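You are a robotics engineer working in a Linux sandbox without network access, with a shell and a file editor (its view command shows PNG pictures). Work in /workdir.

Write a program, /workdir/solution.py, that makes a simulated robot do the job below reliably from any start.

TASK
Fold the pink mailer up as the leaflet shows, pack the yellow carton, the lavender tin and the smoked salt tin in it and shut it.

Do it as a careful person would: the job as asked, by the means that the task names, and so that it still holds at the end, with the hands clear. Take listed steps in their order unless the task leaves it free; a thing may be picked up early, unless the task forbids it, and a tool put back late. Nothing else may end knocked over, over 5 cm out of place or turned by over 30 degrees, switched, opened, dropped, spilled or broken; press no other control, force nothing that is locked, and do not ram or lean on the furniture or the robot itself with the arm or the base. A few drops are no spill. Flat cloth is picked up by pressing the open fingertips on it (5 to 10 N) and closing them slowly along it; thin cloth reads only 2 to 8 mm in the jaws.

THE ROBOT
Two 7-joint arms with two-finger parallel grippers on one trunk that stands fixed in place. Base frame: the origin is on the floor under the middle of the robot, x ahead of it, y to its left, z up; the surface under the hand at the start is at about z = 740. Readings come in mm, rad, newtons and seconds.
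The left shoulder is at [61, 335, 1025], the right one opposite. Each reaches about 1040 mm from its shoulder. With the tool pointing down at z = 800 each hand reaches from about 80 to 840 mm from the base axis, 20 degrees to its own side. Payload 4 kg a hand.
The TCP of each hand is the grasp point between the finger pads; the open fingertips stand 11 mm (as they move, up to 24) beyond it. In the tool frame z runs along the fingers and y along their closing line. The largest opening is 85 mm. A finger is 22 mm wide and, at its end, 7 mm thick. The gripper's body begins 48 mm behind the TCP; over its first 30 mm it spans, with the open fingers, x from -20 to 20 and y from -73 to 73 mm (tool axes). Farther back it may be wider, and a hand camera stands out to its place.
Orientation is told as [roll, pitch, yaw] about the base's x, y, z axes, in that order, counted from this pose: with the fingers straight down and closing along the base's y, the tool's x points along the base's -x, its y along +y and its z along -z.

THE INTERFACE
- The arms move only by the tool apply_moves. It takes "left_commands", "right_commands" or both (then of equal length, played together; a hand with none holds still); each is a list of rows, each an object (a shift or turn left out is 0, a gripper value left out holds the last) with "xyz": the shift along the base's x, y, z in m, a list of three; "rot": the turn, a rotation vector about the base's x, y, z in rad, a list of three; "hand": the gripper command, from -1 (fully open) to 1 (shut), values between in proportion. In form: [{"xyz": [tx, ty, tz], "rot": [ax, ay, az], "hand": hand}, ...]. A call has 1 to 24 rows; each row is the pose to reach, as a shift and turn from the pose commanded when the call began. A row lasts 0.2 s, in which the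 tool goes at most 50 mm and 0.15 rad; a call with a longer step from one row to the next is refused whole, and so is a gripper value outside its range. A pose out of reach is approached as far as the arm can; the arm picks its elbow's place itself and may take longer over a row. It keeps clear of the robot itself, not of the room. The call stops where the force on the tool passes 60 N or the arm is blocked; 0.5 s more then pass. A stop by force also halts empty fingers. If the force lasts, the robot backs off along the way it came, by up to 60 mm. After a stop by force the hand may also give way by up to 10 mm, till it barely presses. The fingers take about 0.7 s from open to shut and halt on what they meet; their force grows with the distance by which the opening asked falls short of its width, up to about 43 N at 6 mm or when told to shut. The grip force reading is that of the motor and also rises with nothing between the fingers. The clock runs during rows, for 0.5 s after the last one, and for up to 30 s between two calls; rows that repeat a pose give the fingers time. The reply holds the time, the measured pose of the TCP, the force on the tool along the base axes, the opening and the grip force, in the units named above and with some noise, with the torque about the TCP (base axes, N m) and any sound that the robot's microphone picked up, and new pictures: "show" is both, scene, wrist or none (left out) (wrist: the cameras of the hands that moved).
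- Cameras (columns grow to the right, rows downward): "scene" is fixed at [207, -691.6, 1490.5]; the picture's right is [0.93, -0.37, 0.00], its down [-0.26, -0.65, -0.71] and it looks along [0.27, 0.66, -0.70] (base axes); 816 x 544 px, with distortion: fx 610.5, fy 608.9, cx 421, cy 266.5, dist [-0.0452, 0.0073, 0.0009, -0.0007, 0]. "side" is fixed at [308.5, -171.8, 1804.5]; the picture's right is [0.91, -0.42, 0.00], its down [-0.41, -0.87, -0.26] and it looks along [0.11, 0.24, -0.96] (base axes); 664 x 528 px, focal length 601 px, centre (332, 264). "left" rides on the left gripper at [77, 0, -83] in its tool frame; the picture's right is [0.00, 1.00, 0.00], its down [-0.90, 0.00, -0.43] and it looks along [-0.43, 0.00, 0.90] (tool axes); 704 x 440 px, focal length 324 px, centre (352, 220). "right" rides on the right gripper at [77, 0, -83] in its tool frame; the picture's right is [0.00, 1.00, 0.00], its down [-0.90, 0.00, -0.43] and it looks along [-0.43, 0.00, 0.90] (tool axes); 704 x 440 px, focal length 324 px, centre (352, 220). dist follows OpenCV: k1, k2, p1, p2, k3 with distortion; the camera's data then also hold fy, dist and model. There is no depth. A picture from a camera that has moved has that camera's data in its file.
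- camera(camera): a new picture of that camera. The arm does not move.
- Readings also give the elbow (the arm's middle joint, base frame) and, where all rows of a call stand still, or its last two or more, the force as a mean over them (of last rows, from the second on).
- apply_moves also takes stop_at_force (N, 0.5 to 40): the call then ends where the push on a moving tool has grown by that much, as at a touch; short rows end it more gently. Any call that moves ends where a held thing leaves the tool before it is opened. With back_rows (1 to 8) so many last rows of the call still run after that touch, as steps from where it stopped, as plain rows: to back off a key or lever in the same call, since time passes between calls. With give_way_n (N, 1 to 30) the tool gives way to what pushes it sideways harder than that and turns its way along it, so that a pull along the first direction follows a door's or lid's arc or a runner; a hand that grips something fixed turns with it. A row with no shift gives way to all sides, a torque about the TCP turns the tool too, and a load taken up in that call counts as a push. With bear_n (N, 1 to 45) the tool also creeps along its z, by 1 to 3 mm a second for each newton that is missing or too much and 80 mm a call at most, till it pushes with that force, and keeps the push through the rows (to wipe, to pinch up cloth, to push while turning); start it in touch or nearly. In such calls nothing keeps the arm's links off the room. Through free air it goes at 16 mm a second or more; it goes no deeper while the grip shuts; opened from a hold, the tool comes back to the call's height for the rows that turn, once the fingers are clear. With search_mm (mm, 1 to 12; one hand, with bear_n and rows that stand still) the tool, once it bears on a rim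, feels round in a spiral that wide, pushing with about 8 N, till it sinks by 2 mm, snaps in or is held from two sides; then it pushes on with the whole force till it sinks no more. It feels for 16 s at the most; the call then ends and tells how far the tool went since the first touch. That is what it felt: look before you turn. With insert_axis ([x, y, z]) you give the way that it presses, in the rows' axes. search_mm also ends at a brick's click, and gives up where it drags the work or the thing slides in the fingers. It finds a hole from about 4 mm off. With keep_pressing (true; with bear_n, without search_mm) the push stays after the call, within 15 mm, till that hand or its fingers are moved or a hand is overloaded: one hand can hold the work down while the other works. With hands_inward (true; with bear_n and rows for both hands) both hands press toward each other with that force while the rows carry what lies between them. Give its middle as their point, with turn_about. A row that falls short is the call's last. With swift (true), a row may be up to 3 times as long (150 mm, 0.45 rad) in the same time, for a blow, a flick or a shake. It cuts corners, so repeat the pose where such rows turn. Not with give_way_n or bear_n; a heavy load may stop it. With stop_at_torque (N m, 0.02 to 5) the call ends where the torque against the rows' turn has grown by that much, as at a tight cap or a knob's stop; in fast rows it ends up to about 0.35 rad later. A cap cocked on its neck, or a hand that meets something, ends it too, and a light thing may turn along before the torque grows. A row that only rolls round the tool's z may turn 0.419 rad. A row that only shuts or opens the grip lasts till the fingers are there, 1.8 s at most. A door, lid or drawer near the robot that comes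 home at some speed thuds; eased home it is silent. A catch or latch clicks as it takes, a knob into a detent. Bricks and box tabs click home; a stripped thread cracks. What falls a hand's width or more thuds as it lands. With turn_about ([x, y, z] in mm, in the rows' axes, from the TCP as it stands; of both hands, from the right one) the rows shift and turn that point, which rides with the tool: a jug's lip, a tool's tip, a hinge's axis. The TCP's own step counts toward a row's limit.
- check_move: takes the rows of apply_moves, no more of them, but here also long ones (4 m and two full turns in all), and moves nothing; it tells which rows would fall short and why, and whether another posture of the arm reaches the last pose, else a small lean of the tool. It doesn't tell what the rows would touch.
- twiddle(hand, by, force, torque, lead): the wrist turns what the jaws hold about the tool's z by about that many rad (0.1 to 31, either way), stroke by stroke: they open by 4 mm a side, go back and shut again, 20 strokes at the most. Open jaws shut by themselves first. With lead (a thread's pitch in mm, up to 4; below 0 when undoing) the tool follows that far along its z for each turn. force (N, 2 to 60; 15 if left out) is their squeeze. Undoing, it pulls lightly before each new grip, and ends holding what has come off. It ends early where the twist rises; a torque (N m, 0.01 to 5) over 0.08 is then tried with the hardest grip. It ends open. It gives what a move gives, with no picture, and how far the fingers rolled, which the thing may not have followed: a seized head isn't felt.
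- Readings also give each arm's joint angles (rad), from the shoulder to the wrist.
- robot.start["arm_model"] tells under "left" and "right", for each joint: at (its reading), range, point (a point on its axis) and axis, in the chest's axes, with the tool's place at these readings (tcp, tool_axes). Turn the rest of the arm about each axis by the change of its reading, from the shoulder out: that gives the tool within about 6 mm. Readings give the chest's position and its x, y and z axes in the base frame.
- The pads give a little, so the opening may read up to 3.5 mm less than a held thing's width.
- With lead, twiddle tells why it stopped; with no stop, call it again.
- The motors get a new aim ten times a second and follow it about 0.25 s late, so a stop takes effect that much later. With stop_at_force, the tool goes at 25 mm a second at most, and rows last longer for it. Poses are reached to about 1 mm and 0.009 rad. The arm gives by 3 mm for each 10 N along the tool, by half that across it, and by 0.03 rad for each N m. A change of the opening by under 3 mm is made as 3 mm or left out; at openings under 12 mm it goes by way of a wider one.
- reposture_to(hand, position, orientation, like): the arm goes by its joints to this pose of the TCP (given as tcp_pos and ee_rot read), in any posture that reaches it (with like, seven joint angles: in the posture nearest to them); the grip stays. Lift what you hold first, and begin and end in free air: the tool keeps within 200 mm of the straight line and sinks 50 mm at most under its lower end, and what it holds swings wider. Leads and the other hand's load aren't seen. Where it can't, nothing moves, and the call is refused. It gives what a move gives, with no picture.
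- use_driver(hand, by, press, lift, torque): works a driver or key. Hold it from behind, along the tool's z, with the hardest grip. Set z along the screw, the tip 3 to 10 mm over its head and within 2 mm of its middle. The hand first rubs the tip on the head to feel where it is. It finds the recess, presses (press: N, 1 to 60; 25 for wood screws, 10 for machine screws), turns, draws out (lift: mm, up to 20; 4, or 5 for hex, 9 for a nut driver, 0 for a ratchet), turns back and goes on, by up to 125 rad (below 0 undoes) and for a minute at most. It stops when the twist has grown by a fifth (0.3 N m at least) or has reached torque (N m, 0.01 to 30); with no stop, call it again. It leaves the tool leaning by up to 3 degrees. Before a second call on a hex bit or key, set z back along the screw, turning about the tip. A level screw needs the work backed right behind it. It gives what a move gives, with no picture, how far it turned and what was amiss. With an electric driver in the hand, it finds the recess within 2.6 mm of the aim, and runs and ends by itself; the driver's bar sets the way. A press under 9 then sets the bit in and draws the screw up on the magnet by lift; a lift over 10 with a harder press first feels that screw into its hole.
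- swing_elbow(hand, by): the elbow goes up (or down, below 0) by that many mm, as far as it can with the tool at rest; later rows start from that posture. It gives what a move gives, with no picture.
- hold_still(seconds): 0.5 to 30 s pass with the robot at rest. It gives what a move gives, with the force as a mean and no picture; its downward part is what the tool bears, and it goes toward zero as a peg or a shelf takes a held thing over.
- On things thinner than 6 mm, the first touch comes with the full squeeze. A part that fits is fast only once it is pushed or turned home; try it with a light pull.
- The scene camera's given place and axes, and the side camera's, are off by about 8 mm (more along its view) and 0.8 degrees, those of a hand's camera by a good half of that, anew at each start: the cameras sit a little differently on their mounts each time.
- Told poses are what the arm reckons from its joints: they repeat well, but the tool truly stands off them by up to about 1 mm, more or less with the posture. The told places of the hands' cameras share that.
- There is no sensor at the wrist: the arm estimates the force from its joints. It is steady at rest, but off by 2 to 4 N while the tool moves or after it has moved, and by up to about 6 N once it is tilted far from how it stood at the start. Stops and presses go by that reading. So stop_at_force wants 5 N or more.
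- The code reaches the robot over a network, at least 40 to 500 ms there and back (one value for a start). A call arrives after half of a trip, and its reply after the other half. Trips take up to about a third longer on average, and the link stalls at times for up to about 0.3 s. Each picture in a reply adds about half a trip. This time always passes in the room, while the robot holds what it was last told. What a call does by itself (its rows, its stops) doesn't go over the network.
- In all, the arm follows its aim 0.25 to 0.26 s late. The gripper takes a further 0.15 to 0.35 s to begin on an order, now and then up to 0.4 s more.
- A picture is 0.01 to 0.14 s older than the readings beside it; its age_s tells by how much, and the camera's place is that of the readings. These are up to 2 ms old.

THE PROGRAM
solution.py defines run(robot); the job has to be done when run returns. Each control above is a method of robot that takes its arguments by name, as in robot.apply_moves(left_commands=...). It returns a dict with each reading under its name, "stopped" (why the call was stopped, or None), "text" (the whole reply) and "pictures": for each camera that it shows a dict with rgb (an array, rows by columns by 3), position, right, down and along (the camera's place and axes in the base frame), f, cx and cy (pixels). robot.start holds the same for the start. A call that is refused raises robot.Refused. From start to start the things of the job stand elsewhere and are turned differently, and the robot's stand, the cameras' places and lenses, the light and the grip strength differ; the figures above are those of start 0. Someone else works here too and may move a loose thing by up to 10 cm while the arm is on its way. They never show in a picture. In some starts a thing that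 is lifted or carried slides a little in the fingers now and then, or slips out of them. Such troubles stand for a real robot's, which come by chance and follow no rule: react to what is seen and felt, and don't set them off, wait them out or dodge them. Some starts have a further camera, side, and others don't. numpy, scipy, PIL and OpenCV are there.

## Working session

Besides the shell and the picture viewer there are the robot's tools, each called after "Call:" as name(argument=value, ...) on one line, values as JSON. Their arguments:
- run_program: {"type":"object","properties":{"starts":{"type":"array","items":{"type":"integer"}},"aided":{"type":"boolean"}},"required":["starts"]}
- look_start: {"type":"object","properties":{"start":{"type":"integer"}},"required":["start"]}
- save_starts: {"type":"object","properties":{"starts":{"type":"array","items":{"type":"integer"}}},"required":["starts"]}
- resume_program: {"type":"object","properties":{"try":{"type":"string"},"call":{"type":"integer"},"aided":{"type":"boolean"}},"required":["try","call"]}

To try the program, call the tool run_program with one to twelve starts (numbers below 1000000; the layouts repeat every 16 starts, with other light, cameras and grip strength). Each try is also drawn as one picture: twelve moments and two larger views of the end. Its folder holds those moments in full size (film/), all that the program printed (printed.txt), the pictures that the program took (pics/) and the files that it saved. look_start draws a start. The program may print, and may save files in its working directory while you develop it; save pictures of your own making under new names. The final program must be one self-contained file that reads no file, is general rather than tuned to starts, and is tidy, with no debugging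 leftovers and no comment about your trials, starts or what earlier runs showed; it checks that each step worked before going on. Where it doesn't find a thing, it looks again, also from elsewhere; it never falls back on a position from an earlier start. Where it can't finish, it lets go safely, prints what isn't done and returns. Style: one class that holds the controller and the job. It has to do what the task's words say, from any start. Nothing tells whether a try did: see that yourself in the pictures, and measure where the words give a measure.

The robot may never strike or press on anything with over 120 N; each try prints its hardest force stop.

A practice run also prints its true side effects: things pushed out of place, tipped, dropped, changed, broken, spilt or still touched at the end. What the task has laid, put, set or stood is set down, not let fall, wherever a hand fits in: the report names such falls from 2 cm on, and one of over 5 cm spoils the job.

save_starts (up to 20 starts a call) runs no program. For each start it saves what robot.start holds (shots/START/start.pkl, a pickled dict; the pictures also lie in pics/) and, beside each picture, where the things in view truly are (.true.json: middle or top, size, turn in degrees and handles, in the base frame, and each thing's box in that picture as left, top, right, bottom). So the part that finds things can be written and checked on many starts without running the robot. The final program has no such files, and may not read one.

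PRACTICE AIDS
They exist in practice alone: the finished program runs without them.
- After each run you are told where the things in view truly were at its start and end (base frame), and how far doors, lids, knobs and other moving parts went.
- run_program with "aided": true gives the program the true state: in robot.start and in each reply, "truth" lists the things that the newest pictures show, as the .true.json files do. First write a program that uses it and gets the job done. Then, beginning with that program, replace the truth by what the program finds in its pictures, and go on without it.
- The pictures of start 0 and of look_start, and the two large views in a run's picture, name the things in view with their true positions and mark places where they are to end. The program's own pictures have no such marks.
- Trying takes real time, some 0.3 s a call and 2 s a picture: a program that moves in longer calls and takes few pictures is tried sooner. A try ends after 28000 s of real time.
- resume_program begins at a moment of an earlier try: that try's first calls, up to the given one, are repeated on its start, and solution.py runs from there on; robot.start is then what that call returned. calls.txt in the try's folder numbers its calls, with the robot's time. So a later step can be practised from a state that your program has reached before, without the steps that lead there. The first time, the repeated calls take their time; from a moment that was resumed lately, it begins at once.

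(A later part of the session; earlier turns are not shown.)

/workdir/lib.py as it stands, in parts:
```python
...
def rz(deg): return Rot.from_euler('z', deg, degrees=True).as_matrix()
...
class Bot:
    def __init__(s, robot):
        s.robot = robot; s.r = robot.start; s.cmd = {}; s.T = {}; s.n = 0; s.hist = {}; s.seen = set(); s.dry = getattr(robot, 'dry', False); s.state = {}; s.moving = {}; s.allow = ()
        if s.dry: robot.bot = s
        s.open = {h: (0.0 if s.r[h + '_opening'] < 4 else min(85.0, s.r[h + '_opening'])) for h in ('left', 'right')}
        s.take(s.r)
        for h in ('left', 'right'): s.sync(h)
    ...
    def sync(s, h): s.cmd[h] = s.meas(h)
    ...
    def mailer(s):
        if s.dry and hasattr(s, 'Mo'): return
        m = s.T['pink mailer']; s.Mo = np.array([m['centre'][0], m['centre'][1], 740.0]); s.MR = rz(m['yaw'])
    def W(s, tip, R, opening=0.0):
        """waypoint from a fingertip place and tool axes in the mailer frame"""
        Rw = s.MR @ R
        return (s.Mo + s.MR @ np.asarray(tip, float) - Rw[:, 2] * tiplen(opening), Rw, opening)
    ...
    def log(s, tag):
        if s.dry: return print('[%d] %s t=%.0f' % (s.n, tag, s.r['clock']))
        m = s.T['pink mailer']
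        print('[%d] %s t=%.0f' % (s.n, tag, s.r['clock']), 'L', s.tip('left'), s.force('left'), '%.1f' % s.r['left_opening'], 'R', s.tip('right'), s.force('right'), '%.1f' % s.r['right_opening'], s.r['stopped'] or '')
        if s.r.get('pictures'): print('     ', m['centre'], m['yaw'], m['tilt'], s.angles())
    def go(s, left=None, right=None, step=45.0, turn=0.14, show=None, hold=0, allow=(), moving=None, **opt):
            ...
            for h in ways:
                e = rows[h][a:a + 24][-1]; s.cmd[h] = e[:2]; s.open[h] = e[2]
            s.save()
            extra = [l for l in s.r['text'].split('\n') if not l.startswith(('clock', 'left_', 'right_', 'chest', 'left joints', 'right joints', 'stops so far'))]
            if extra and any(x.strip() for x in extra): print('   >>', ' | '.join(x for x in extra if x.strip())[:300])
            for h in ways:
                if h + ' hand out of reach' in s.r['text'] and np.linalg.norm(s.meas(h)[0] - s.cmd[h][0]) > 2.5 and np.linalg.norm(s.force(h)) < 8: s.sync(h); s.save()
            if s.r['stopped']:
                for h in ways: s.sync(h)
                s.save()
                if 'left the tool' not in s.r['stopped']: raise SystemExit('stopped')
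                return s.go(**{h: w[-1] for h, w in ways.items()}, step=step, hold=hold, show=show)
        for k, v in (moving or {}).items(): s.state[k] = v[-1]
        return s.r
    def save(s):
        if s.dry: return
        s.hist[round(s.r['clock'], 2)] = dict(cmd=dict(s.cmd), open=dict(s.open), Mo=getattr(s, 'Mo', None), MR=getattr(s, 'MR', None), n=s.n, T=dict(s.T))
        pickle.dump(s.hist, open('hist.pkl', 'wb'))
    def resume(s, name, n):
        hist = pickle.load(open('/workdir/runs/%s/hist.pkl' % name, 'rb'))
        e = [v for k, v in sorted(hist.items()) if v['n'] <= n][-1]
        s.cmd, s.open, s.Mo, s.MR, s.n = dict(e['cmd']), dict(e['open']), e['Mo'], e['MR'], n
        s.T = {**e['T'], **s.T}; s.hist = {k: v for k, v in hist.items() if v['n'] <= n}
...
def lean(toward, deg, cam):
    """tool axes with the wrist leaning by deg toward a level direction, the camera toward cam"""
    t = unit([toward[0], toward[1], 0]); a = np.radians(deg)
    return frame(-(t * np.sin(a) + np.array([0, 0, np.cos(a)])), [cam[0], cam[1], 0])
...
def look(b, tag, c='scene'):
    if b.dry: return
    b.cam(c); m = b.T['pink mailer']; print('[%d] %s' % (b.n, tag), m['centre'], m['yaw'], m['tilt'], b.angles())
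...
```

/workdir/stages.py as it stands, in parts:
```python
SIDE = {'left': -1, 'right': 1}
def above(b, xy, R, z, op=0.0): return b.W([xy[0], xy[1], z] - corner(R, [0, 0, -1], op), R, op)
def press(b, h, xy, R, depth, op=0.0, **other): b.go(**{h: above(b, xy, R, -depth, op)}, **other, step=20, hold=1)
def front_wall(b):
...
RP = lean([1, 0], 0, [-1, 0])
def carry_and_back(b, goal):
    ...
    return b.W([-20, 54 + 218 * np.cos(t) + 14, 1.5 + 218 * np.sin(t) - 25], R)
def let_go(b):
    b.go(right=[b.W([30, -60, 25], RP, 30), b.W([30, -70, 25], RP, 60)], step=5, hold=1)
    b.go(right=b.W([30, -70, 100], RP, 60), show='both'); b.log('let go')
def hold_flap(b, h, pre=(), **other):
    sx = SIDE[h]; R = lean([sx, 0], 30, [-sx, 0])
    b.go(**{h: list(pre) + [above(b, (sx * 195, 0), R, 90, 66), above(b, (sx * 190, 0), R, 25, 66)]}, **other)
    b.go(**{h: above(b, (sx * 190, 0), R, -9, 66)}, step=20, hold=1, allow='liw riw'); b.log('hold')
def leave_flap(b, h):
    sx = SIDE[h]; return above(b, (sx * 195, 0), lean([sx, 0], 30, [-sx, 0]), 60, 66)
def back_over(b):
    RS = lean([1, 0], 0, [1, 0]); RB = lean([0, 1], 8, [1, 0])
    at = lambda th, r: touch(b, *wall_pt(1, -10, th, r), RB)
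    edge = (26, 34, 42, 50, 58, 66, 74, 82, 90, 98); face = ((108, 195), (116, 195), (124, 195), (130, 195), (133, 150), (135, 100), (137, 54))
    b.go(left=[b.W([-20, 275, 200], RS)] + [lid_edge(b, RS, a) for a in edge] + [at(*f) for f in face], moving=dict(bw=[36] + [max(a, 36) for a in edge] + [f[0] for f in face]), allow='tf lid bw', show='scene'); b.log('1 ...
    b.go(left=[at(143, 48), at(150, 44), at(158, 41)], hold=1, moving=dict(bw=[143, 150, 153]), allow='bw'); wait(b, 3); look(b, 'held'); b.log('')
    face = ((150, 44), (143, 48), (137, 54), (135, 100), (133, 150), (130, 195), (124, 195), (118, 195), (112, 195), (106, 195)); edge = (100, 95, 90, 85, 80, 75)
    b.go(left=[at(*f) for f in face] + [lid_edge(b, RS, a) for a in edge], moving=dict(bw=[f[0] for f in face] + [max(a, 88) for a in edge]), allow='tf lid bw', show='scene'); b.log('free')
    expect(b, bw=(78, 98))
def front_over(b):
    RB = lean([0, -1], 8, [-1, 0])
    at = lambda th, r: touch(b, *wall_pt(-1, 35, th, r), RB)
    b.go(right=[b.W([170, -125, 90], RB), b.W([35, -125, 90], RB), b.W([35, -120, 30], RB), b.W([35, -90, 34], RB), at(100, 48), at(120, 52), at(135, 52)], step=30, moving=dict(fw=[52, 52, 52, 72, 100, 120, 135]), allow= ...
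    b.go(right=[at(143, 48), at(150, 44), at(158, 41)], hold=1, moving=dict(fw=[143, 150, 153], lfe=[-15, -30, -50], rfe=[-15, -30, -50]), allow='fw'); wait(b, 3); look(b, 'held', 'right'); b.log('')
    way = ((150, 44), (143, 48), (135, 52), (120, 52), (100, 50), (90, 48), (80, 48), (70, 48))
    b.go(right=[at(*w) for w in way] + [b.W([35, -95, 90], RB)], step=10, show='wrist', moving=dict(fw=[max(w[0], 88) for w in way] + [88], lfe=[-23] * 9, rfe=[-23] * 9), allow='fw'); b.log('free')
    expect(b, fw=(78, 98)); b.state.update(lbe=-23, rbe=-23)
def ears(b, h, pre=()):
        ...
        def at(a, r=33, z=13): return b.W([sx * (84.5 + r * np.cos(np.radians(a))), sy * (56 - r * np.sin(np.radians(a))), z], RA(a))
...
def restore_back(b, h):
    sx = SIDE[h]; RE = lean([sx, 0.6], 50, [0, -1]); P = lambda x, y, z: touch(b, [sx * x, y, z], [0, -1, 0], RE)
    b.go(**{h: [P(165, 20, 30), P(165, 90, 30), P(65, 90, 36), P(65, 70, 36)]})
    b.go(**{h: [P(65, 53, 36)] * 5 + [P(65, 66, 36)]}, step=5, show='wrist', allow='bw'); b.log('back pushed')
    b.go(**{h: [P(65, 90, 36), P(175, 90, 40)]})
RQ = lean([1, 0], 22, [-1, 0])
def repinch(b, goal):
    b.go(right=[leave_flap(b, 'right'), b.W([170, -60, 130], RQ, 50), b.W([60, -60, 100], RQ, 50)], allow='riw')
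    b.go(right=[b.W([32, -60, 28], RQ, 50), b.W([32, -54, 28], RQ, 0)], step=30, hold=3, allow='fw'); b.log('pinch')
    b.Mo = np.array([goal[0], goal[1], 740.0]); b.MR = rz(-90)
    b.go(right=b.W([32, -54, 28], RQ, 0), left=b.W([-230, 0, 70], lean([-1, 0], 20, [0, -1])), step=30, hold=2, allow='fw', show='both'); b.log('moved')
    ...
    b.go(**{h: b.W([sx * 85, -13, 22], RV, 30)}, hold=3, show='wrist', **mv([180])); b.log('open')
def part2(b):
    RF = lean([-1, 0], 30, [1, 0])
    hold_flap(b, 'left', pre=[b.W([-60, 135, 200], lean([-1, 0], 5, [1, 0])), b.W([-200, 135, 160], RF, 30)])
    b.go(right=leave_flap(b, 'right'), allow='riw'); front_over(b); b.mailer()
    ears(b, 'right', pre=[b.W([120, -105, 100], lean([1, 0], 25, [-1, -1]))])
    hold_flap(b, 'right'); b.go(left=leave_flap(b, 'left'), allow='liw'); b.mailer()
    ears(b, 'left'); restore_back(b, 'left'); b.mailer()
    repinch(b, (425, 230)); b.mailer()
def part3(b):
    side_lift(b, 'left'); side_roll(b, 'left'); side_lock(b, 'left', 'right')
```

Call:
resume_program(try="023_start15", call=21, aided=true)

```text
start 15: the program ran to its end; ended at 184 s after 46 calls; force stops 0; side effects: none; picture: runs/024_start15/film.png
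truly, at the start (base frame, mm): pink mailer middle [440.0, 183.0, 741.0], turned -78.0 degrees; yellow carton middle [488.0, -304.0, 755.0], turned 7.0 degrees; pink mailer inside top [444.0, 184.0, 743.0], turned -78.0 degrees; lavender tin middle [468.0, -146.0, 756.0], turned 7.0 degrees; smoked salt tin middle [478.0, -225.0, 756.0], turned 7.0 degrees; pink mailer right back ear middle [544.0, 94.0, 741.0], turned to 0.0 degrees (shut 90.0, open 0.0); pink mailer back wall middle [523.0, 201.0, 741.0], turned to -0.0 degrees (shut 90.0, open 0.0); pink mailer right outer wall middle [465.0, 67.0, 741.0], turned to -0.0 degrees (shut 90.0, open 0.0); pink mailer right lid wing middle [625.0, 121.0, 741.0], turned to 0.0 degrees (shut 90.0, open 0.0); orange prep tray middle [478.0, -227.0, 745.0], turned 7.0 degrees; pink mailer lid middle [604.0, 218.0, 741.0], turned to -0.0 degrees (shut 90.0, open 0.0); pink mailer right wall top middle [472.0, 34.0, 741.0], turned to 0.0 degrees (shut 90.0, open 0.0); pink mailer right inner wall middle [479.0, 1.0, 741.0], turned to 0.0 degrees (shut 90.0, open 0.0); pink mailer right front ear middle [381.0, 60.0, 741.0], turned to -0.0 degrees (shut 90.0, open 0.0); pink mailer left back ear middle [499.0, 307.0, 741.0], turned to 0.0 degrees (shut 90.0, open 0.0); pink mailer front wall middle [358.0, 166.0, 741.0], turned to 0.0 degrees (shut 90.0, open 0.0)
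truly, at the end (base frame, mm): pink mailer middle [416.0, 163.0, 741.0], turned -109.0 degrees; yellow carton middle [488.0, -304.0, 755.0], turned 7.0 degrees; pink mailer inside top [419.0, 161.0, 743.0], turned -109.0 degrees; pink mailer front wall middle [354.0, 184.0, 769.0], turned to 67.0 degrees (shut 90.0, open 0.0); pink mailer left front ear middle [389.0, 287.0, 768.0], turned to -1.8 degrees (shut 90.0, open 0.0); pink mailer left wall top middle [466.0, 307.0, 742.0], turned to -0.6 degrees (shut 90.0, open 0.0); pink mailer left outer wall middle [455.0, 275.0, 742.0], turned to 0.1 degrees (shut 90.0, open 0.0); pink mailer left inner wall middle [477.0, 338.0, 742.0], turned to 0.6 degrees (shut 90.0, open 0.0); pink mailer right front ear middle [345.0, 94.0, 778.0], turned to 83.2 degrees (shut 90.0, open 0.0); pink mailer back wall middle [475.0, 142.0, 771.0], turned to 72.4 degrees (shut 90.0, open 0.0); pink mailer left back ear middle [511.0, 244.0, 769.0], turned to -0.9 degrees (shut 90.0, open 0.0); pink mailer right outer wall middle [376.0, 50.0, 742.0], turned to 0.0 degrees (shut 90.0, open 0.0); pink mailer lid middle [499.0, 133.0, 850.0], turned to -0.2 degrees (shut 90.0, open 0.0); pink mailer left lid wing middle [532.0, 227.0, 850.0], turned to 0.7 degrees (shut 90.0, open 0.0); pink mailer right wall top middle [365.0, 18.0, 742.0], turned to 0.4 degrees (shut 90.0, open 0.0); pink mailer right inner wall middle [354.0, -13.0, 742.0], turned to 0.2 degrees (shut 90.0, open 0.0)
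truly, parts that move: pink mailer right back ear turns from 90 (shut) to 0 (open) degrees: 0 at the start, -19.7 to 148.3 on the way, 79.3 at the end; pink mailer back wall turns from 90 (shut) to 0 (open) degrees: -0 at the start, -0 to 145.3 on the way, 72.4 at the end; pink mailer right outer wall turns from 90 (shut) to 0 (open) degrees: -0 at the start, -0.1 to 0.4 on the way, 0 at the end; pink mailer right lid wing turns from 90 (shut) to 0 (open) degrees: 0 at the start, 0 to 0.2 on the way, 0.2 at the end; pink mailer lid turns from 90 (shut) to 0 (open) degrees: -0 at the start, -0.2 to 1.4 on the way, -0.2 at the end; pink mailer right wall top turns from 90 (shut) to 0 (open) degrees: 0 at the start, -0.6 to 0.4 on the way, 0.4 at the end; pink mailer right inner wall turns from 90 (shut) to 0 (open) degrees: 0 at the start, 0 to 0.7 on the way, 0.2 at the end; pink mailer right front ear turns from 90 (shut) to 0 (open) degrees: -0 at the start, -25.4 to 155.3 on the way, 83.2 at the end
[22] 137 t=62
[24]  t=67
[25] free t=72
[27] hold t=76
[31]  t=87
[32] free t=91
[34] ear over t=100
[35] ear free t=103
[37] ear over t=110
[38] ear free t=112
[40] hold t=117
   >> stopped in row 2 (left hand): the held thing left the tool; the commanded pose is now the measured one
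[44] ear over t=128
[45] ear free t=130
[47] ear over t=136
[48] ear free t=138
[50] back pushed t=144
[53] pinch t=151
   >> stopped in row 6 (right hand): the held thing left the tool; the commanded pose is now the measured one
[55] moved t=154
[57] down t=159
[58] in t=161
[59] free t=165
[61] 90 t=172
[62] k90 t=174
[63] k120 t=176
[64] k150 t=178
[65] k170 t=180
[66] shut t=182
[67] open t=184
```

```bash
cd /workdir; cut -c1-200 $(ls -d runs/* | tail -1)/printed.txt | head -44
```

```text
[22] 137 t=62
[24]  t=67
[25] free t=72
[27] hold t=76
[31]  t=87
[32] free t=91
[34] ear over t=100
[35] ear free t=103
[37] ear over t=110
[38] ear free t=112
[40] hold t=117
   >> stopped in row 2 (left hand): the held thing left the tool; the commanded pose is now the measured one
[44] ear over t=128
[45] ear free t=130
[47] ear over t=136
[48] ear free t=138
[50] back pushed t=144
[53] pinch t=151
   >> stopped in row 6 (right hand): the held thing left the tool; the commanded pose is now the measured one
[55] moved t=154
[57] down t=159
[58] in t=161
[59] free t=165
[61] 90 t=172
[62] k90 t=174
[63] k120 t=176
[64] k150 t=178
[65] k170 t=180
[66] shut t=182
[67] open t=184
```

View /workdir/runs/024_start15/film.png

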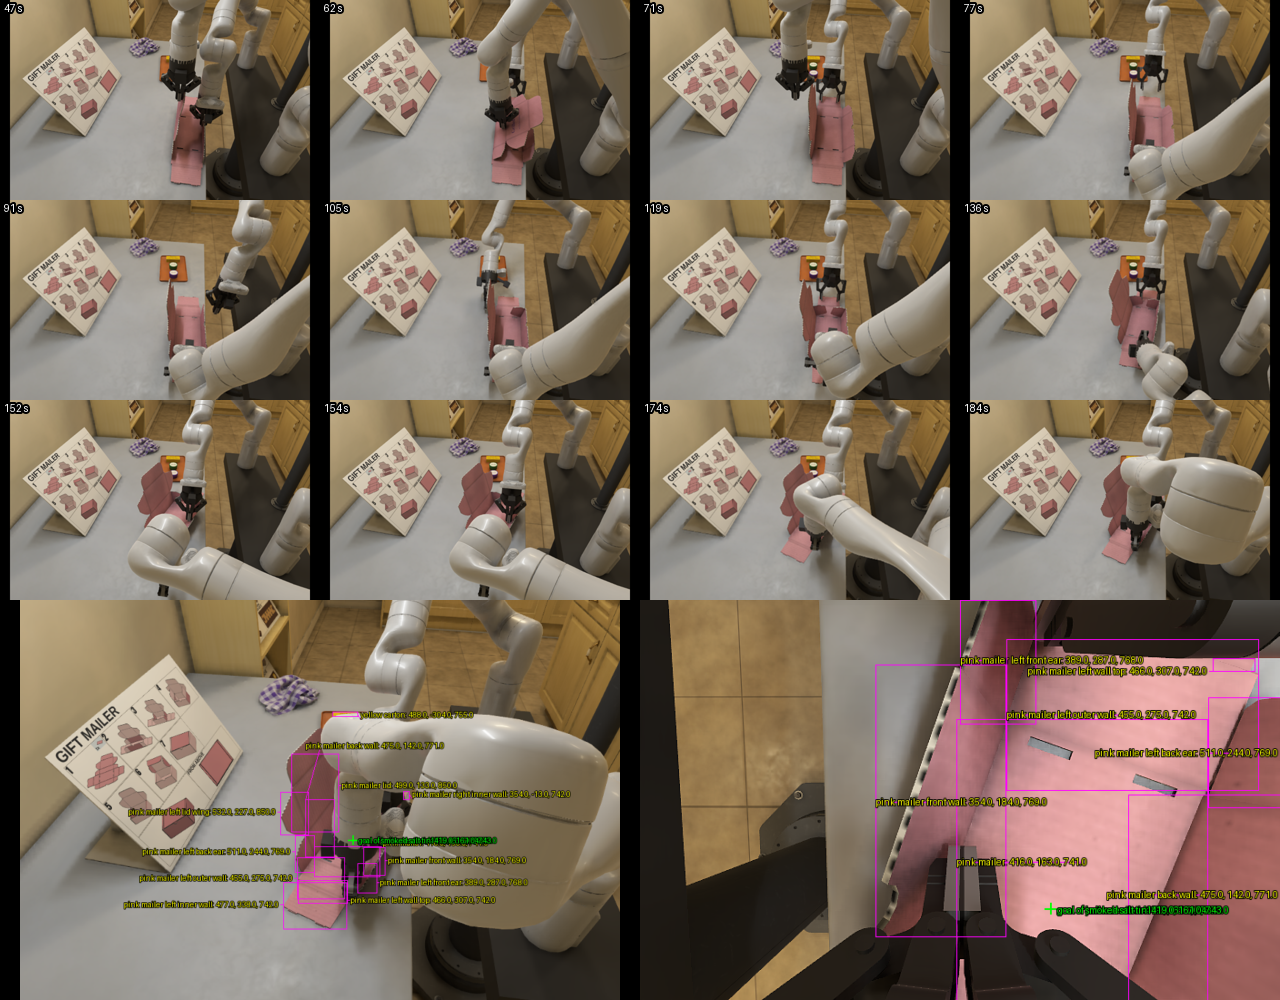

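```bash
cd /workdir; sed -i "s/getattr(robot, 'dry', False);/getattr(robot, 'dry', False) is True;/" lib.py; ls runs/024_start15/pics runs/024_start15/film; sed -n 20,70p runs/024_start15/calls.txt | tr '\n' ';'
```

```text
runs/024_start15/film:
00_47s.png
01_62s.png
02_71s.png
03_77s.png
04_91s.png
05_105s.png
06_119s.png
07_136s.png
08_152s.png
09_154s.png
10_174s.png
11_184s.png

runs/024_start15/pics:
032_scene.json
032_scene.png
036_scene.json
036_scene.png
045_right.json
045_right.png
048_right.json
048_right.png
050_right.json
050_right.png
053_right.json
053_right.png
054_right.json
054_right.png
062_left.json
062_left.png
064_left.json
064_left.png
066_left.json
066_left.png
068_left.json
068_left.png
070_left.json
070_left.png
075_left.json
075_left.png
075_right.json
075_right.png
075_scene.json
075_scene.png
076_left.json
076_left.png
076_right.json
076_right.png
076_scene.json
076_scene.png
080_left.json
080_left.png
083_left.json
083_left.png
084_left.json
084_left.png
086_left.json
086_left.png
087_left.json
087_left.png
088_left.json
088_left.png
089_left.json
089_left.png
090_left.json
090_left.png
20 55.0 s apply_moves;21 56.3 s apply_moves;22 61.7 s apply_moves;23 63.4 s apply_moves;24 67.1 s hold_still;25 71.5 s apply_moves;26 74.7 s apply_moves;27 76.1 s apply_moves;28 77.4 s apply_moves;29 82.0 s apply_moves;30 83.5 s apply_moves;31 87.2 s hold_still;32 91.2 s apply_moves;33 95.7 s apply_moves;34 100.0 s apply_moves;35 102.8 s apply_moves;36 105.4 s apply_moves;37 109.8 s apply_moves;38 112.1 s apply_moves;39 115.7 s apply_moves;40 117.1 s apply_moves;41 118.6 s apply_moves;42 119.6 s apply_moves;43 123.5 s apply_moves;44 127.9 s apply_moves;45 129.9 s apply_moves;46 131.8 s apply_moves;47 136.1 s apply_moves;48 138.3 s apply_moves;49 141.1 s apply_moves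;50 144.1 s apply_moves;51 145.9 s apply_moves;52 148.4 s apply_moves;53 150.6 s apply_moves;54 152.3 s apply_moves;55 154.0 s apply_moves;56 157.6 s apply_moves;57 159.3 s apply_moves;58 160.9 s apply_moves;59 164.8 s apply_moves;60 168.5 s apply_moves;61 172.2 s apply_moves;62 174.5 s apply_moves;63 176.2 s apply_moves;64 178.3 s apply_moves;65 180.2 s apply_moves;66 182.0 s apply_moves;67 184.1 s apply_moves;
```

```bash
cd /workdir; python3 - <<'E'
import cv2,numpy as np
d='runs/024_start15/'
a=[cv2.resize(cv2.imread(d+f),(640,400)) for f in ('film/06_119s.png','film/07_136s.png','pics/062_left.png','pics/048_right.png')]
cv2.imwrite('v/a.png',np.vstack([np.hstack(a[:2]),np.hstack(a[2:])]))
E
```

```text
(no output)
```

View /workdir/v/a.png

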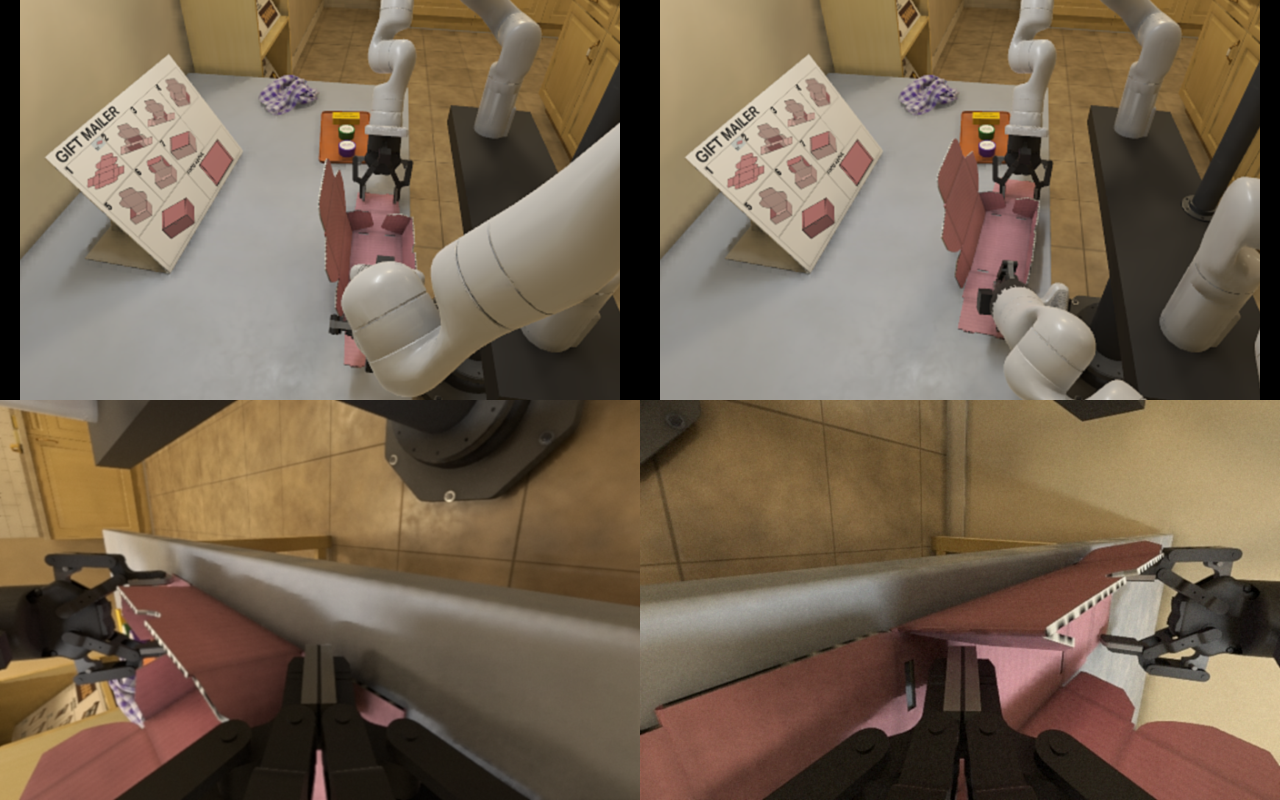

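```bash
cd /workdir
python3 - <<'E'
s=open('stages.py').read()
s=s.replace("R, -9, 66)}, step=20, hold=1, allow='liw riw')","R, -13, 66)}, step=20, hold=1, allow='liw riw')")
s=s.replace("at(143, 48), at(150, 44), at(158, 41)]","at(143, 48), at(152, 44), at(166, 41)]")
s=s.replace("def let_go(b):\n","""def move_box(b, goal):
    b.Mo = np.array([goal[0], goal[1], 740.0]); b.MR = rz(-90)
    b.go(right=b.W([30, -54, 25], RP, 0), left=b.W([-20, 215, 230], lean([1, 0], 0, [1, 0])), step=30, allow='fw')
def let_go(b):
""")
s=s.replace("RQ = lean","""def floor_pose(b, h, z):
    sx = SIDE[h]; return above(b, (sx * 8, -2), lean([0, -1], 12, [0, -1]), z, 60)
def hold_floor(b, h, pre=()):
    b.go(**{h: list(pre) + [floor_pose(b, h, 110), floor_pose(b, h, 25)]})
    b.go(**{h: floor_pose(b, h, -9)}, step=20, hold=1, allow='floor'); b.log('hold')
def aside(b, h, z=110): return b.W([SIDE[h] * 190, -20, z], lean([SIDE[h], 0], 25, [0, -1]))
RQ = lean""")
s=s.replace("b.go(right=[leave_flap(b, 'right'), b.W([170, -60, 130], RQ, 50), b.W([60, -60, 100], RQ, 50)], allow='riw')","b.go(right=[floor_pose(b, 'right', 100), b.W([110, -70, 130], lean([1, 0], 22, [0, -1]), 50), b.W([110, -70, 130], RQ, 50), b.W([60, -60, 100], RQ, 50)], allow='floor')")
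a=s.index('def part2'); c=s.index('def part3')
s=s[:a]+'''def part2(b):
    RF = lean([-1, 0], 30, [1, 0])
    hold_flap(b, 'left', pre=[b.W([-60, 135, 200], lean([-1, 0], 5, [1, 0])), b.W([-200, 135, 160], RF, 30)])
    b.go(right=leave_flap(b, 'right'), allow='riw'); front_over(b); b.mailer()
    b.go(left=[leave_flap(b, 'left'), aside(b, 'left')], right=[b.W([120, -105, 100], lean([1, 0], 25, [-1, -1])), b.W([190, -105, 90], lean([1, 0], 40, [0, -1]))], allow='liw')
    hold_floor(b, 'left'); ears(b, 'right')
    b.go(left=[floor_pose(b, 'left', 110), aside(b, 'left')], right=aside(b, 'right'), allow='floor'); b.mailer()
    hold_floor(b, 'right'); ears(b, 'left'); restore_back(b, 'left'); b.mailer()
    repinch(b, (425, 230)); b.mailer()
'''+s[c:]
open('stages.py','w').write(s)
E
cat > e.py <<'E'
def dry(robot):
    b = Bot(robot); b.mailer()
    robot.margin = -99
    front_wall(b); carry_and_back(b, (365, 230)); move_box(b, (425, 230)); let_go(b); b.state.update(fw=52, bw=36); robot.margin = 5
    hold_flap(b, 'right'); back_over(b); part2(b); part3(b)
def run(robot):
    b = Bot(robot); b.resume('022_start15', 17); b.sync('left')
    try:
        move_box(b, (425, 230)); let_go(b); b.mailer(); hold_flap(b, 'right'); back_over(b); part2(b); part3(b)
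    except SystemExit as e: print(e)
E
cat lib.py stages.py e.py > solution.py; python3 dry.py | grep -A1 '!!'
```

```text
    !! call 16 (17 rows): b ARMS rows 13-16 -3
[16] sweep t=48
--
    !! call 23 (23 rows): l link~tf rows 4-6 -1
[23] 137 t=65
    !! call 24 (4 rows): l tip~lid rows 0-0 4
[25]  t=69
--
    !! call 38 (18 rows): r link~rfe rows 0-0 3; l link~rfe rows 10-11 2
[38] ear over t=109
    !! call 39 (6 rows): l link~rfe rows 0-0 -1
[39] ear free t=111
    !! call 41 (18 rows): r link~rbe rows 0-0 3
[41] ear over t=117
    !! call 42 (6 rows): l link~rbe rows 0-0 4
[42] ear free t=119
--
    !! call 47 (18 rows): l link~lfe rows 0-0 3; r link~lfe rows 10-11 2
[47] ear over t=133
    !! call 48 (6 rows): r link~lfe rows 0-0 -1
[48] ear free t=135
    !! call 50 (18 rows): l link~lbe rows 0-0 3
[50] ear over t=141
    !! call 51 (6 rows): r link~lbe rows 0-0 4
[51] ear free t=143
    !! call 53 (11 rows): l tip~lbe rows 3-7 3; l finger~lbe rows 3-7 3; l cam~llw rows 3-7 5; l link~llw rows 3-7 4
[53] back pushed t=149
    !! call 56 (7 rows): r link~fw rows 3-6 0
[56] pinch t=159
    !! call 57 (7 rows): r link~fw rows 0-6 0
[57] moved t=161
--
    !! call 61 (16 rows): r link~fw rows 0-15 0
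[61] free t=172
    !! call 63 (15 rows): r link~fw rows 0-14 0
[63] 90 t=179
    !! call 64 (7 rows): r link~fw rows 0-6 0
[64] k90 t=182
    !! call 65 (4 rows): l tip~lfe rows 0-3 3; r link~fw rows 0-3 0
[65] k120 t=183
    !! call 66 (6 rows): l tip~lfe rows 0-5 3; r link~fw rows 0-5 0; l finger~lfe rows 1-5 3
[66] k150 t=186
    !! call 67 (5 rows): l tip~lfe rows 0-4 3; l finger~lfe rows 0-4 3; r link~fw rows 0-4 0; l link~low rows 2-4 4; l link~lwt rows 2-4 4
[67] k170 t=187
    !! call 68 (5 rows): l tip~lfe rows 0-4 -1; l finger~lfe rows 0-4 -1; l link~lfe rows 0-4 5; l link~low rows 0-4 2; l link~lwt rows 0-4 0; l link~liw rows 0-4 2; r link~fw rows 0-4 0
[68] shut t=189
    !! call 69 (4 rows): r link~fw rows 0-3 0
[69] open t=191
```

```bash
cd /workdir; sed -i 's/above(b, (sx \* 8, -2), lean(\[0, -1\], 12, \[0, -1\]), z, 60)/above(b, (sx * 17, 2), lean([0, -1], 9, [0, -1]), z, 56)/' stages.py; cat lib.py stages.py e.py > solution.py; python3 dry.py | grep '!!' | sed -n 4,14p
```

```text
    !! call 35 (7 rows): l conn~lid rows 6-6 4; l conn~tf rows 6-6 5
    !! call 36 (3 rows): l conn~lid rows 0-2 2
    !! call 38 (18 rows): l conn~lid rows 0-17 2; r link~rfe rows 0-0 3
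    !! call 39 (6 rows): l conn~lid rows 0-5 2
    !! call 41 (18 rows): l conn~lid rows 0-17 2; r link~rbe rows 0-0 3
    !! call 42 (6 rows): l conn~lid rows 0-5 2
    !! call 43 (9 rows): l conn~lid rows 0-1 3; l conn~tf rows 1-2 5
    !! call 44 (7 rows): r conn~lid rows 6-6 4; r conn~tf rows 6-6 5
    !! call 45 (3 rows): r conn~lid rows 0-2 2
    !! call 47 (18 rows): l link~lfe rows 0-0 3; r conn~lid rows 0-17 2
    !! call 48 (6 rows): r conn~lid rows 0-5 2
```

Call:
resume_program(try="022_start15", call=17, aided=true)

```text
start 15: the program ran to its end; ended at 97 s after 19 calls; force stops 0; side effects: gift box left inner is still touched; picture: runs/025_start15/film.png
truly, at the start (base frame, mm): pink mailer middle [440.0, 183.0, 741.0], turned -78.0 degrees; yellow carton middle [488.0, -304.0, 755.0], turned 7.0 degrees; pink mailer inside top [444.0, 184.0, 743.0], turned -78.0 degrees; lavender tin middle [468.0, -146.0, 756.0], turned 7.0 degrees; smoked salt tin middle [478.0, -225.0, 756.0], turned 7.0 degrees; pink mailer right back ear middle [544.0, 94.0, 741.0], turned to 0.0 degrees (shut 90.0, open 0.0); pink mailer back wall middle [523.0, 201.0, 741.0], turned to -0.0 degrees (shut 90.0, open 0.0); pink mailer right outer wall middle [465.0, 67.0, 741.0], turned to -0.0 degrees (shut 90.0, open 0.0); pink mailer right lid wing middle [625.0, 121.0, 741.0], turned to 0.0 degrees (shut 90.0, open 0.0); orange prep tray middle [478.0, -227.0, 745.0], turned 7.0 degrees; pink mailer lid middle [604.0, 218.0, 741.0], turned to -0.0 degrees (shut 90.0, open 0.0); pink mailer right wall top middle [472.0, 34.0, 741.0], turned to 0.0 degrees (shut 90.0, open 0.0); pink mailer right inner wall middle [479.0, 1.0, 741.0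], turned to 0.0 degrees (shut 90.0, open 0.0); pink mailer right front ear middle [381.0, 60.0, 741.0], turned to -0.0 degrees (shut 90.0, open 0.0); pink mailer left back ear middle [499.0, 307.0, 741.0], turned to 0.0 degrees (shut 90.0, open 0.0); pink mailer front wall middle [358.0, 166.0, 741.0], turned to 0.0 degrees (shut 90.0, open 0.0)
truly, at the end (base frame, mm): pink mailer middle [486.0, 227.0, 742.0], turned -73.0 degrees; yellow carton middle [488.0, -304.0, 755.0], turned 7.0 degrees; pink mailer inside top [490.0, 228.0, 743.0], turned -73.0 degrees; lavender tin middle [468.0, -146.0, 756.0], turned 7.0 degrees; smoked salt tin middle [478.0, -225.0, 756.0], turned 7.0 degrees; pink mailer left inner wall middle [431.0, 405.0, 741.0], turned to 0.2 degrees (shut 90.0, open 0.0); pink mailer left wall top middle [441.0, 373.0, 741.0], turned to -0.0 degrees (shut 90.0, open 0.0); pink mailer left outer wall middle [451.0, 341.0, 742.0], turned to -0.2 degrees (shut 90.0, open 0.0); pink mailer left back ear middle [514.0, 350.0, 769.0], turned to -9.2 degrees (shut 90.0, open 0.0); pink mailer left front ear middle [385.0, 310.0, 765.0], turned to 0.0 degrees (shut 90.0, open 0.0); pink mailer front wall middle [417.0, 206.0, 765.0], turned to 52.0 degrees (shut 90.0, open 0.0); pink mailer left lid wing middle [528.0, 344.0, 853.0], turned to 0.8 degrees (shut 90.0, open 0.0); pink mailer right front ear middle [450.0, 102.0, 764.0], turned to 0.0 degrees (shut 90.0, open 0.0); pink mailer back wall middle [543.0, 245.0, 772.0], turned to 78.8 degrees (shut 90.0, open 0.0); pink mailer lid middle [558.0, 250.0, 853.0], turned to 0.8 degrees (shut 90.0, open 0.0); pink mailer right outer wall middle [522.0, 114.0, 742.0], turned to 0.1 degrees (shut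 90.0, open 0.0)
truly, parts that move: pink mailer right back ear turns from 90 (shut) to 0 (open) degrees: 0 at the start, -25.2 to 0.2 on the way, -9.2 at the end; pink mailer back wall turns from 90 (shut) to 0 (open) degrees: -0 at the start, -0 to 147.5 on the way, 78.8 at the end; pink mailer right outer wall turns from 90 (shut) to 0 (open) degrees: -0 at the start, -0.1 to 0.4 on the way, 0.1 at the end; pink mailer right lid wing turns from 90 (shut) to 0 (open) degrees: 0 at the start, 0 to 0.2 on the way, 0.2 at the end; pink mailer lid turns from 90 (shut) to 0 (open) degrees: -0 at the start, -0 to 1.4 on the way, 0.8 at the end; pink mailer right wall top turns from 90 (shut) to 0 (open) degrees: 0 at the start, -0.6 to 0 on the way, -0.6 at the end; pink mailer right inner wall turns from 90 (shut) to 0 (open) degrees: 0 at the start, 0 to 0.7 on the way, 0.6 at the end; pink mailer right front ear turns from 90 (shut) to 0 (open) degrees: -0 at the start, -0 to -0 on the way, 0 at the end
[20] let go t=55 L [-19.5 215.2 229.5] [-0.7 -0.6 -1.8] 0.0 R [ 30.2 -69.9 100. ] [-0.1 -0.7 -2.8] 60.5 
      [432.0, 226.0, 741.0] -90.0 0 bw=36 fw=52 lfe=0 llw=1 low=0 lid=-0 rbe=0 rfe=0 row=0 rwt=-0 tf=1
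[22] hold t=59 L [-23.6 207.5 230. ] [ 0.2 -1.  -1. ] 0.0 R [180.7   0.5   7.5] [ 6.7 -5.4 28.2] 68.4 
[23] 137 t=64 L [-9.7 19.9 38.8] [ 0.4 -0.7  1.9] 0.0 R [180.    0.3   7.6] [ 7.2 -4.7 26.8] 68.4 
      [429.0, 227.0, 742.0] -89.0 0 bw=134 fw=52 lbe=-0 llw=1 lid=1 rbe=-0 rfe=0 riw=1 rlw=0 row=-0 rwt=-1
[26] held [429.0, 227.0, 741.0] -89.0 0 bw=148 fw=52 lbe=-25 llw=1 lid=1 rbe=-25 rfe=0 riw=1 rlw=0 row=0 rwt=-1
[26]  t=70 L [-9.  22.9 21.5] [ 0.2  1.8 16.6] 0.0 R [180.    0.2   7.6] [ 7.1 -4.5 26.5] 68.4 
      [429.0, 227.0, 741.0] -89.0 0 bw=148 fw=52 lbe=-25 llw=1 lid=1 rbe=-25 rfe=0 riw=1 rlw=0 row=0 rwt=-1
[27] free t=74 L [-18.9 124.8 186.2] [ 0.6 -0.5  0.1] 0.0 R [179.7   0.1   7.5] [ 6.9 -5.2 26.3] 68.4 
      [428.0, 227.0, 742.0] -89.0 0 bw=83 fw=52 llw=1 lid=1 rbe=-9 rfe=0 riw=1 rlw=0 row=-0 rwt=-1 tf=1
[29] hold t=80 L [-179.6    0.9    7.7] [ 1.1 -1.8 36.9] 68.8 R [179.6  -0.    7.5] [ 6.  -4.6 25.6] 68.0 
   >> stopped in row 2 (right hand): the held thing left the tool; the commanded pose is now the measured one
[35] held [482.0, 227.0, 741.0] -74.0 0 bw=79 fw=81 lbe=-9 lfe=0 liw=0 llw=1 low=0 lwt=-0 rfe=0 row=0 rwt=-1
[35]  t=92 L [-180.     2.8    8.3] [-1.3  1.6  3.5] 66.1 R [ 33.6 -18.1  20.9] [ 2.1 -3.3 11.9] 0.0 
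      [482.0, 227.0, 741.0] -74.0 0 bw=79 fw=81 lbe=-9 lfe=0 liw=0 llw=1 low=0 lwt=-0 rfe=0 row=0 rwt=-1
[36] free t=97 L [-179.7    2.8    8.2] [-0.6  1.5  4. ] 66.1 R [ 34.8 -95.3  90.1] [-0.3  0.1 -2.5] 0.0 
      [486.0, 227.0, 742.0] -73.0 0 bw=79 fw=52 lbe=-9 lfe=0 liw=0 llw=1 low=-0 lwt=-0 lid=1 rfe=0 row=0
unexpected fw=52
```

```bash
cd /workdir; cut -c1-200 $(ls -d runs/* | tail -1)/printed.txt | head -42
```

```text
[20] let go t=55 L [-19.5 215.2 229.5] [-0.7 -0.6 -1.8] 0.0 R [ 30.2 -69.9 100. ] [-0.1 -0.7 -2.8] 60.5 
      [432.0, 226.0, 741.0] -90.0 0 bw=36 fw=52 lfe=0 llw=1 low=0 lid=-0 rbe=0 rfe=0 row=0 rwt=-0 tf=1
[22] hold t=59 L [-23.6 207.5 230. ] [ 0.2 -1.  -1. ] 0.0 R [180.7   0.5   7.5] [ 6.7 -5.4 28.2] 68.4 
[23] 137 t=64 L [-9.7 19.9 38.8] [ 0.4 -0.7  1.9] 0.0 R [180.    0.3   7.6] [ 7.2 -4.7 26.8] 68.4 
      [429.0, 227.0, 742.0] -89.0 0 bw=134 fw=52 lbe=-0 llw=1 lid=1 rbe=-0 rfe=0 riw=1 rlw=0 row=-0 rwt=-1
[26] held [429.0, 227.0, 741.0] -89.0 0 bw=148 fw=52 lbe=-25 llw=1 lid=1 rbe=-25 rfe=0 riw=1 rlw=0 row=0 rwt=-1
[26]  t=70 L [-9.  22.9 21.5] [ 0.2  1.8 16.6] 0.0 R [180.    0.2   7.6] [ 7.1 -4.5 26.5] 68.4 
      [429.0, 227.0, 741.0] -89.0 0 bw=148 fw=52 lbe=-25 llw=1 lid=1 rbe=-25 rfe=0 riw=1 rlw=0 row=0 rwt=-1
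[27] free t=74 L [-18.9 124.8 186.2] [ 0.6 -0.5  0.1] 0.0 R [179.7   0.1   7.5] [ 6.9 -5.2 26.3] 68.4 
      [428.0, 227.0, 742.0] -89.0 0 bw=83 fw=52 llw=1 lid=1 rbe=-9 rfe=0 riw=1 rlw=0 row=-0 rwt=-1 tf=1
[29] hold t=80 L [-179.6    0.9    7.7] [ 1.1 -1.8 36.9] 68.8 R [179.6  -0.    7.5] [ 6.  -4.6 25.6] 68.0 
   >> stopped in row 2 (right hand): the held thing left the tool; the commanded pose is now the measured one
[35] held [482.0, 227.0, 741.0] -74.0 0 bw=79 fw=81 lbe=-9 lfe=0 liw=0 llw=1 low=0 lwt=-0 rfe=0 row=0 rwt=-1
[35]  t=92 L [-180.     2.8    8.3] [-1.3  1.6  3.5] 66.1 R [ 33.6 -18.1  20.9] [ 2.1 -3.3 11.9] 0.0 
      [482.0, 227.0, 741.0] -74.0 0 bw=79 fw=81 lbe=-9 lfe=0 liw=0 llw=1 low=0 lwt=-0 rfe=0 row=0 rwt=-1
[36] free t=97 L [-179.7    2.8    8.2] [-0.6  1.5  4. ] 66.1 R [ 34.8 -95.3  90.1] [-0.3  0.1 -2.5] 0.0 
      [486.0, 227.0, 742.0] -73.0 0 bw=79 fw=52 lbe=-9 lfe=0 liw=0 llw=1 low=-0 lwt=-0 lid=1 rfe=0 row=0
unexpected fw=52
```

```bash
cd /workdir
python3 - <<'E'
s=open('lib.py').read()
s=s.replace("""                for h in ways: s.sync(h)
                s.save()
                if 'left the tool' not in s.r['stopped']: raise SystemExit('stopped')
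                return s.go(**{h: w[-1] for h, w in ways.items()}, step=step, hold=hold, show=show)""","""                rest = {h: (ways[h] if h in ways else [s.cmd[h] + (s.open[h],)]) for h in s.cmd}
                for h in s.cmd: s.sync(h)
                s.save()
                if 'left the tool' not in s.r['stopped']: raise SystemExit('stopped')
                done = a + int(s.r['stopped'].split('row ')[1].split()[0]) if 'row ' in s.r['stopped'] else a
                k = max(i for i, m in enumerate(marks[:-1]) if m <= max(done - 2, 0))
                return s.go(**{h: w[min(k, len(w) - 1):] for h, w in rest.items()}, step=step, hold=hold, show=show)""")
open('lib.py','w').write(s)
s=open('stages.py').read()
s=s.replace("(135, 100), (137, 54))\n","(135, 100), (137, 56))\n").replace("at(143, 48), at(152, 44), at(166, 41)]","at(148, 51), at(160, 47), at(172, 46)]")
s=s.replace("""    hold_flap(b, 'left', pre=[b.W([-60, 135, 200], lean([-1, 0], 5, [1, 0])), b.W([-200, 135, 160], RF, 30)])
    b.go(right=leave_flap(b, 'right'), allow='riw'); front_over(b)""","""    b.go(right=leave_flap(b, 'right'), allow='riw')
    hold_flap(b, 'left', pre=[b.W([-60, 135, 200], lean([-1, 0], 5, [1, 0])), b.W([-200, 135, 160], RF, 30)])
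    front_over(b)""")
s=s.replace("above(b, (sx * 17, 2), lean([0, -1], 9, [0, -1]), z, 56)","above(b, (sx * 17, -1), lean([0, -1], 10, [0, -1]), z, 56)")
open('stages.py','w').write(s)
E
sed -i "s/b.resume('022_start15', 17); b.sync('left')/b.resume('025_start15', 22)/; s/^        move_box(b, (425, 230)); let_go(b); b.mailer(); hold_flap(b, 'right'); back_over(b)/        back_over(b)/" e.py
cat lib.py stages.py e.py > solution.py; python3 dry.py | grep '!!' | sed -n 1,9p; tail -5 e.py
```

```text
    !! call 16 (17 rows): b ARMS rows 13-16 -3
    !! call 23 (22 rows): l link~tf rows 4-6 -1
    !! call 24 (4 rows): l tip~lid rows 0-1 -1; l finger~lid rows 0-3 -1
    !! call 38 (18 rows): r link~rfe rows 0-0 3
    !! call 41 (18 rows): r link~rbe rows 0-0 3
    !! call 47 (18 rows): l link~lfe rows 0-0 3
    !! call 50 (18 rows): l link~lbe rows 0-0 3
    !! call 53 (11 rows): l tip~lbe rows 3-7 3; l finger~lbe rows 3-7 3; l cam~llw rows 3-7 5; l link~llw rows 3-7 4
    !! call 56 (7 rows): r link~fw rows 3-6 0
def run(robot):
    b = Bot(robot); b.resume('025_start15', 22)
    try:
        back_over(b); part2(b); part3(b)
    except SystemExit as e: print(e)
```

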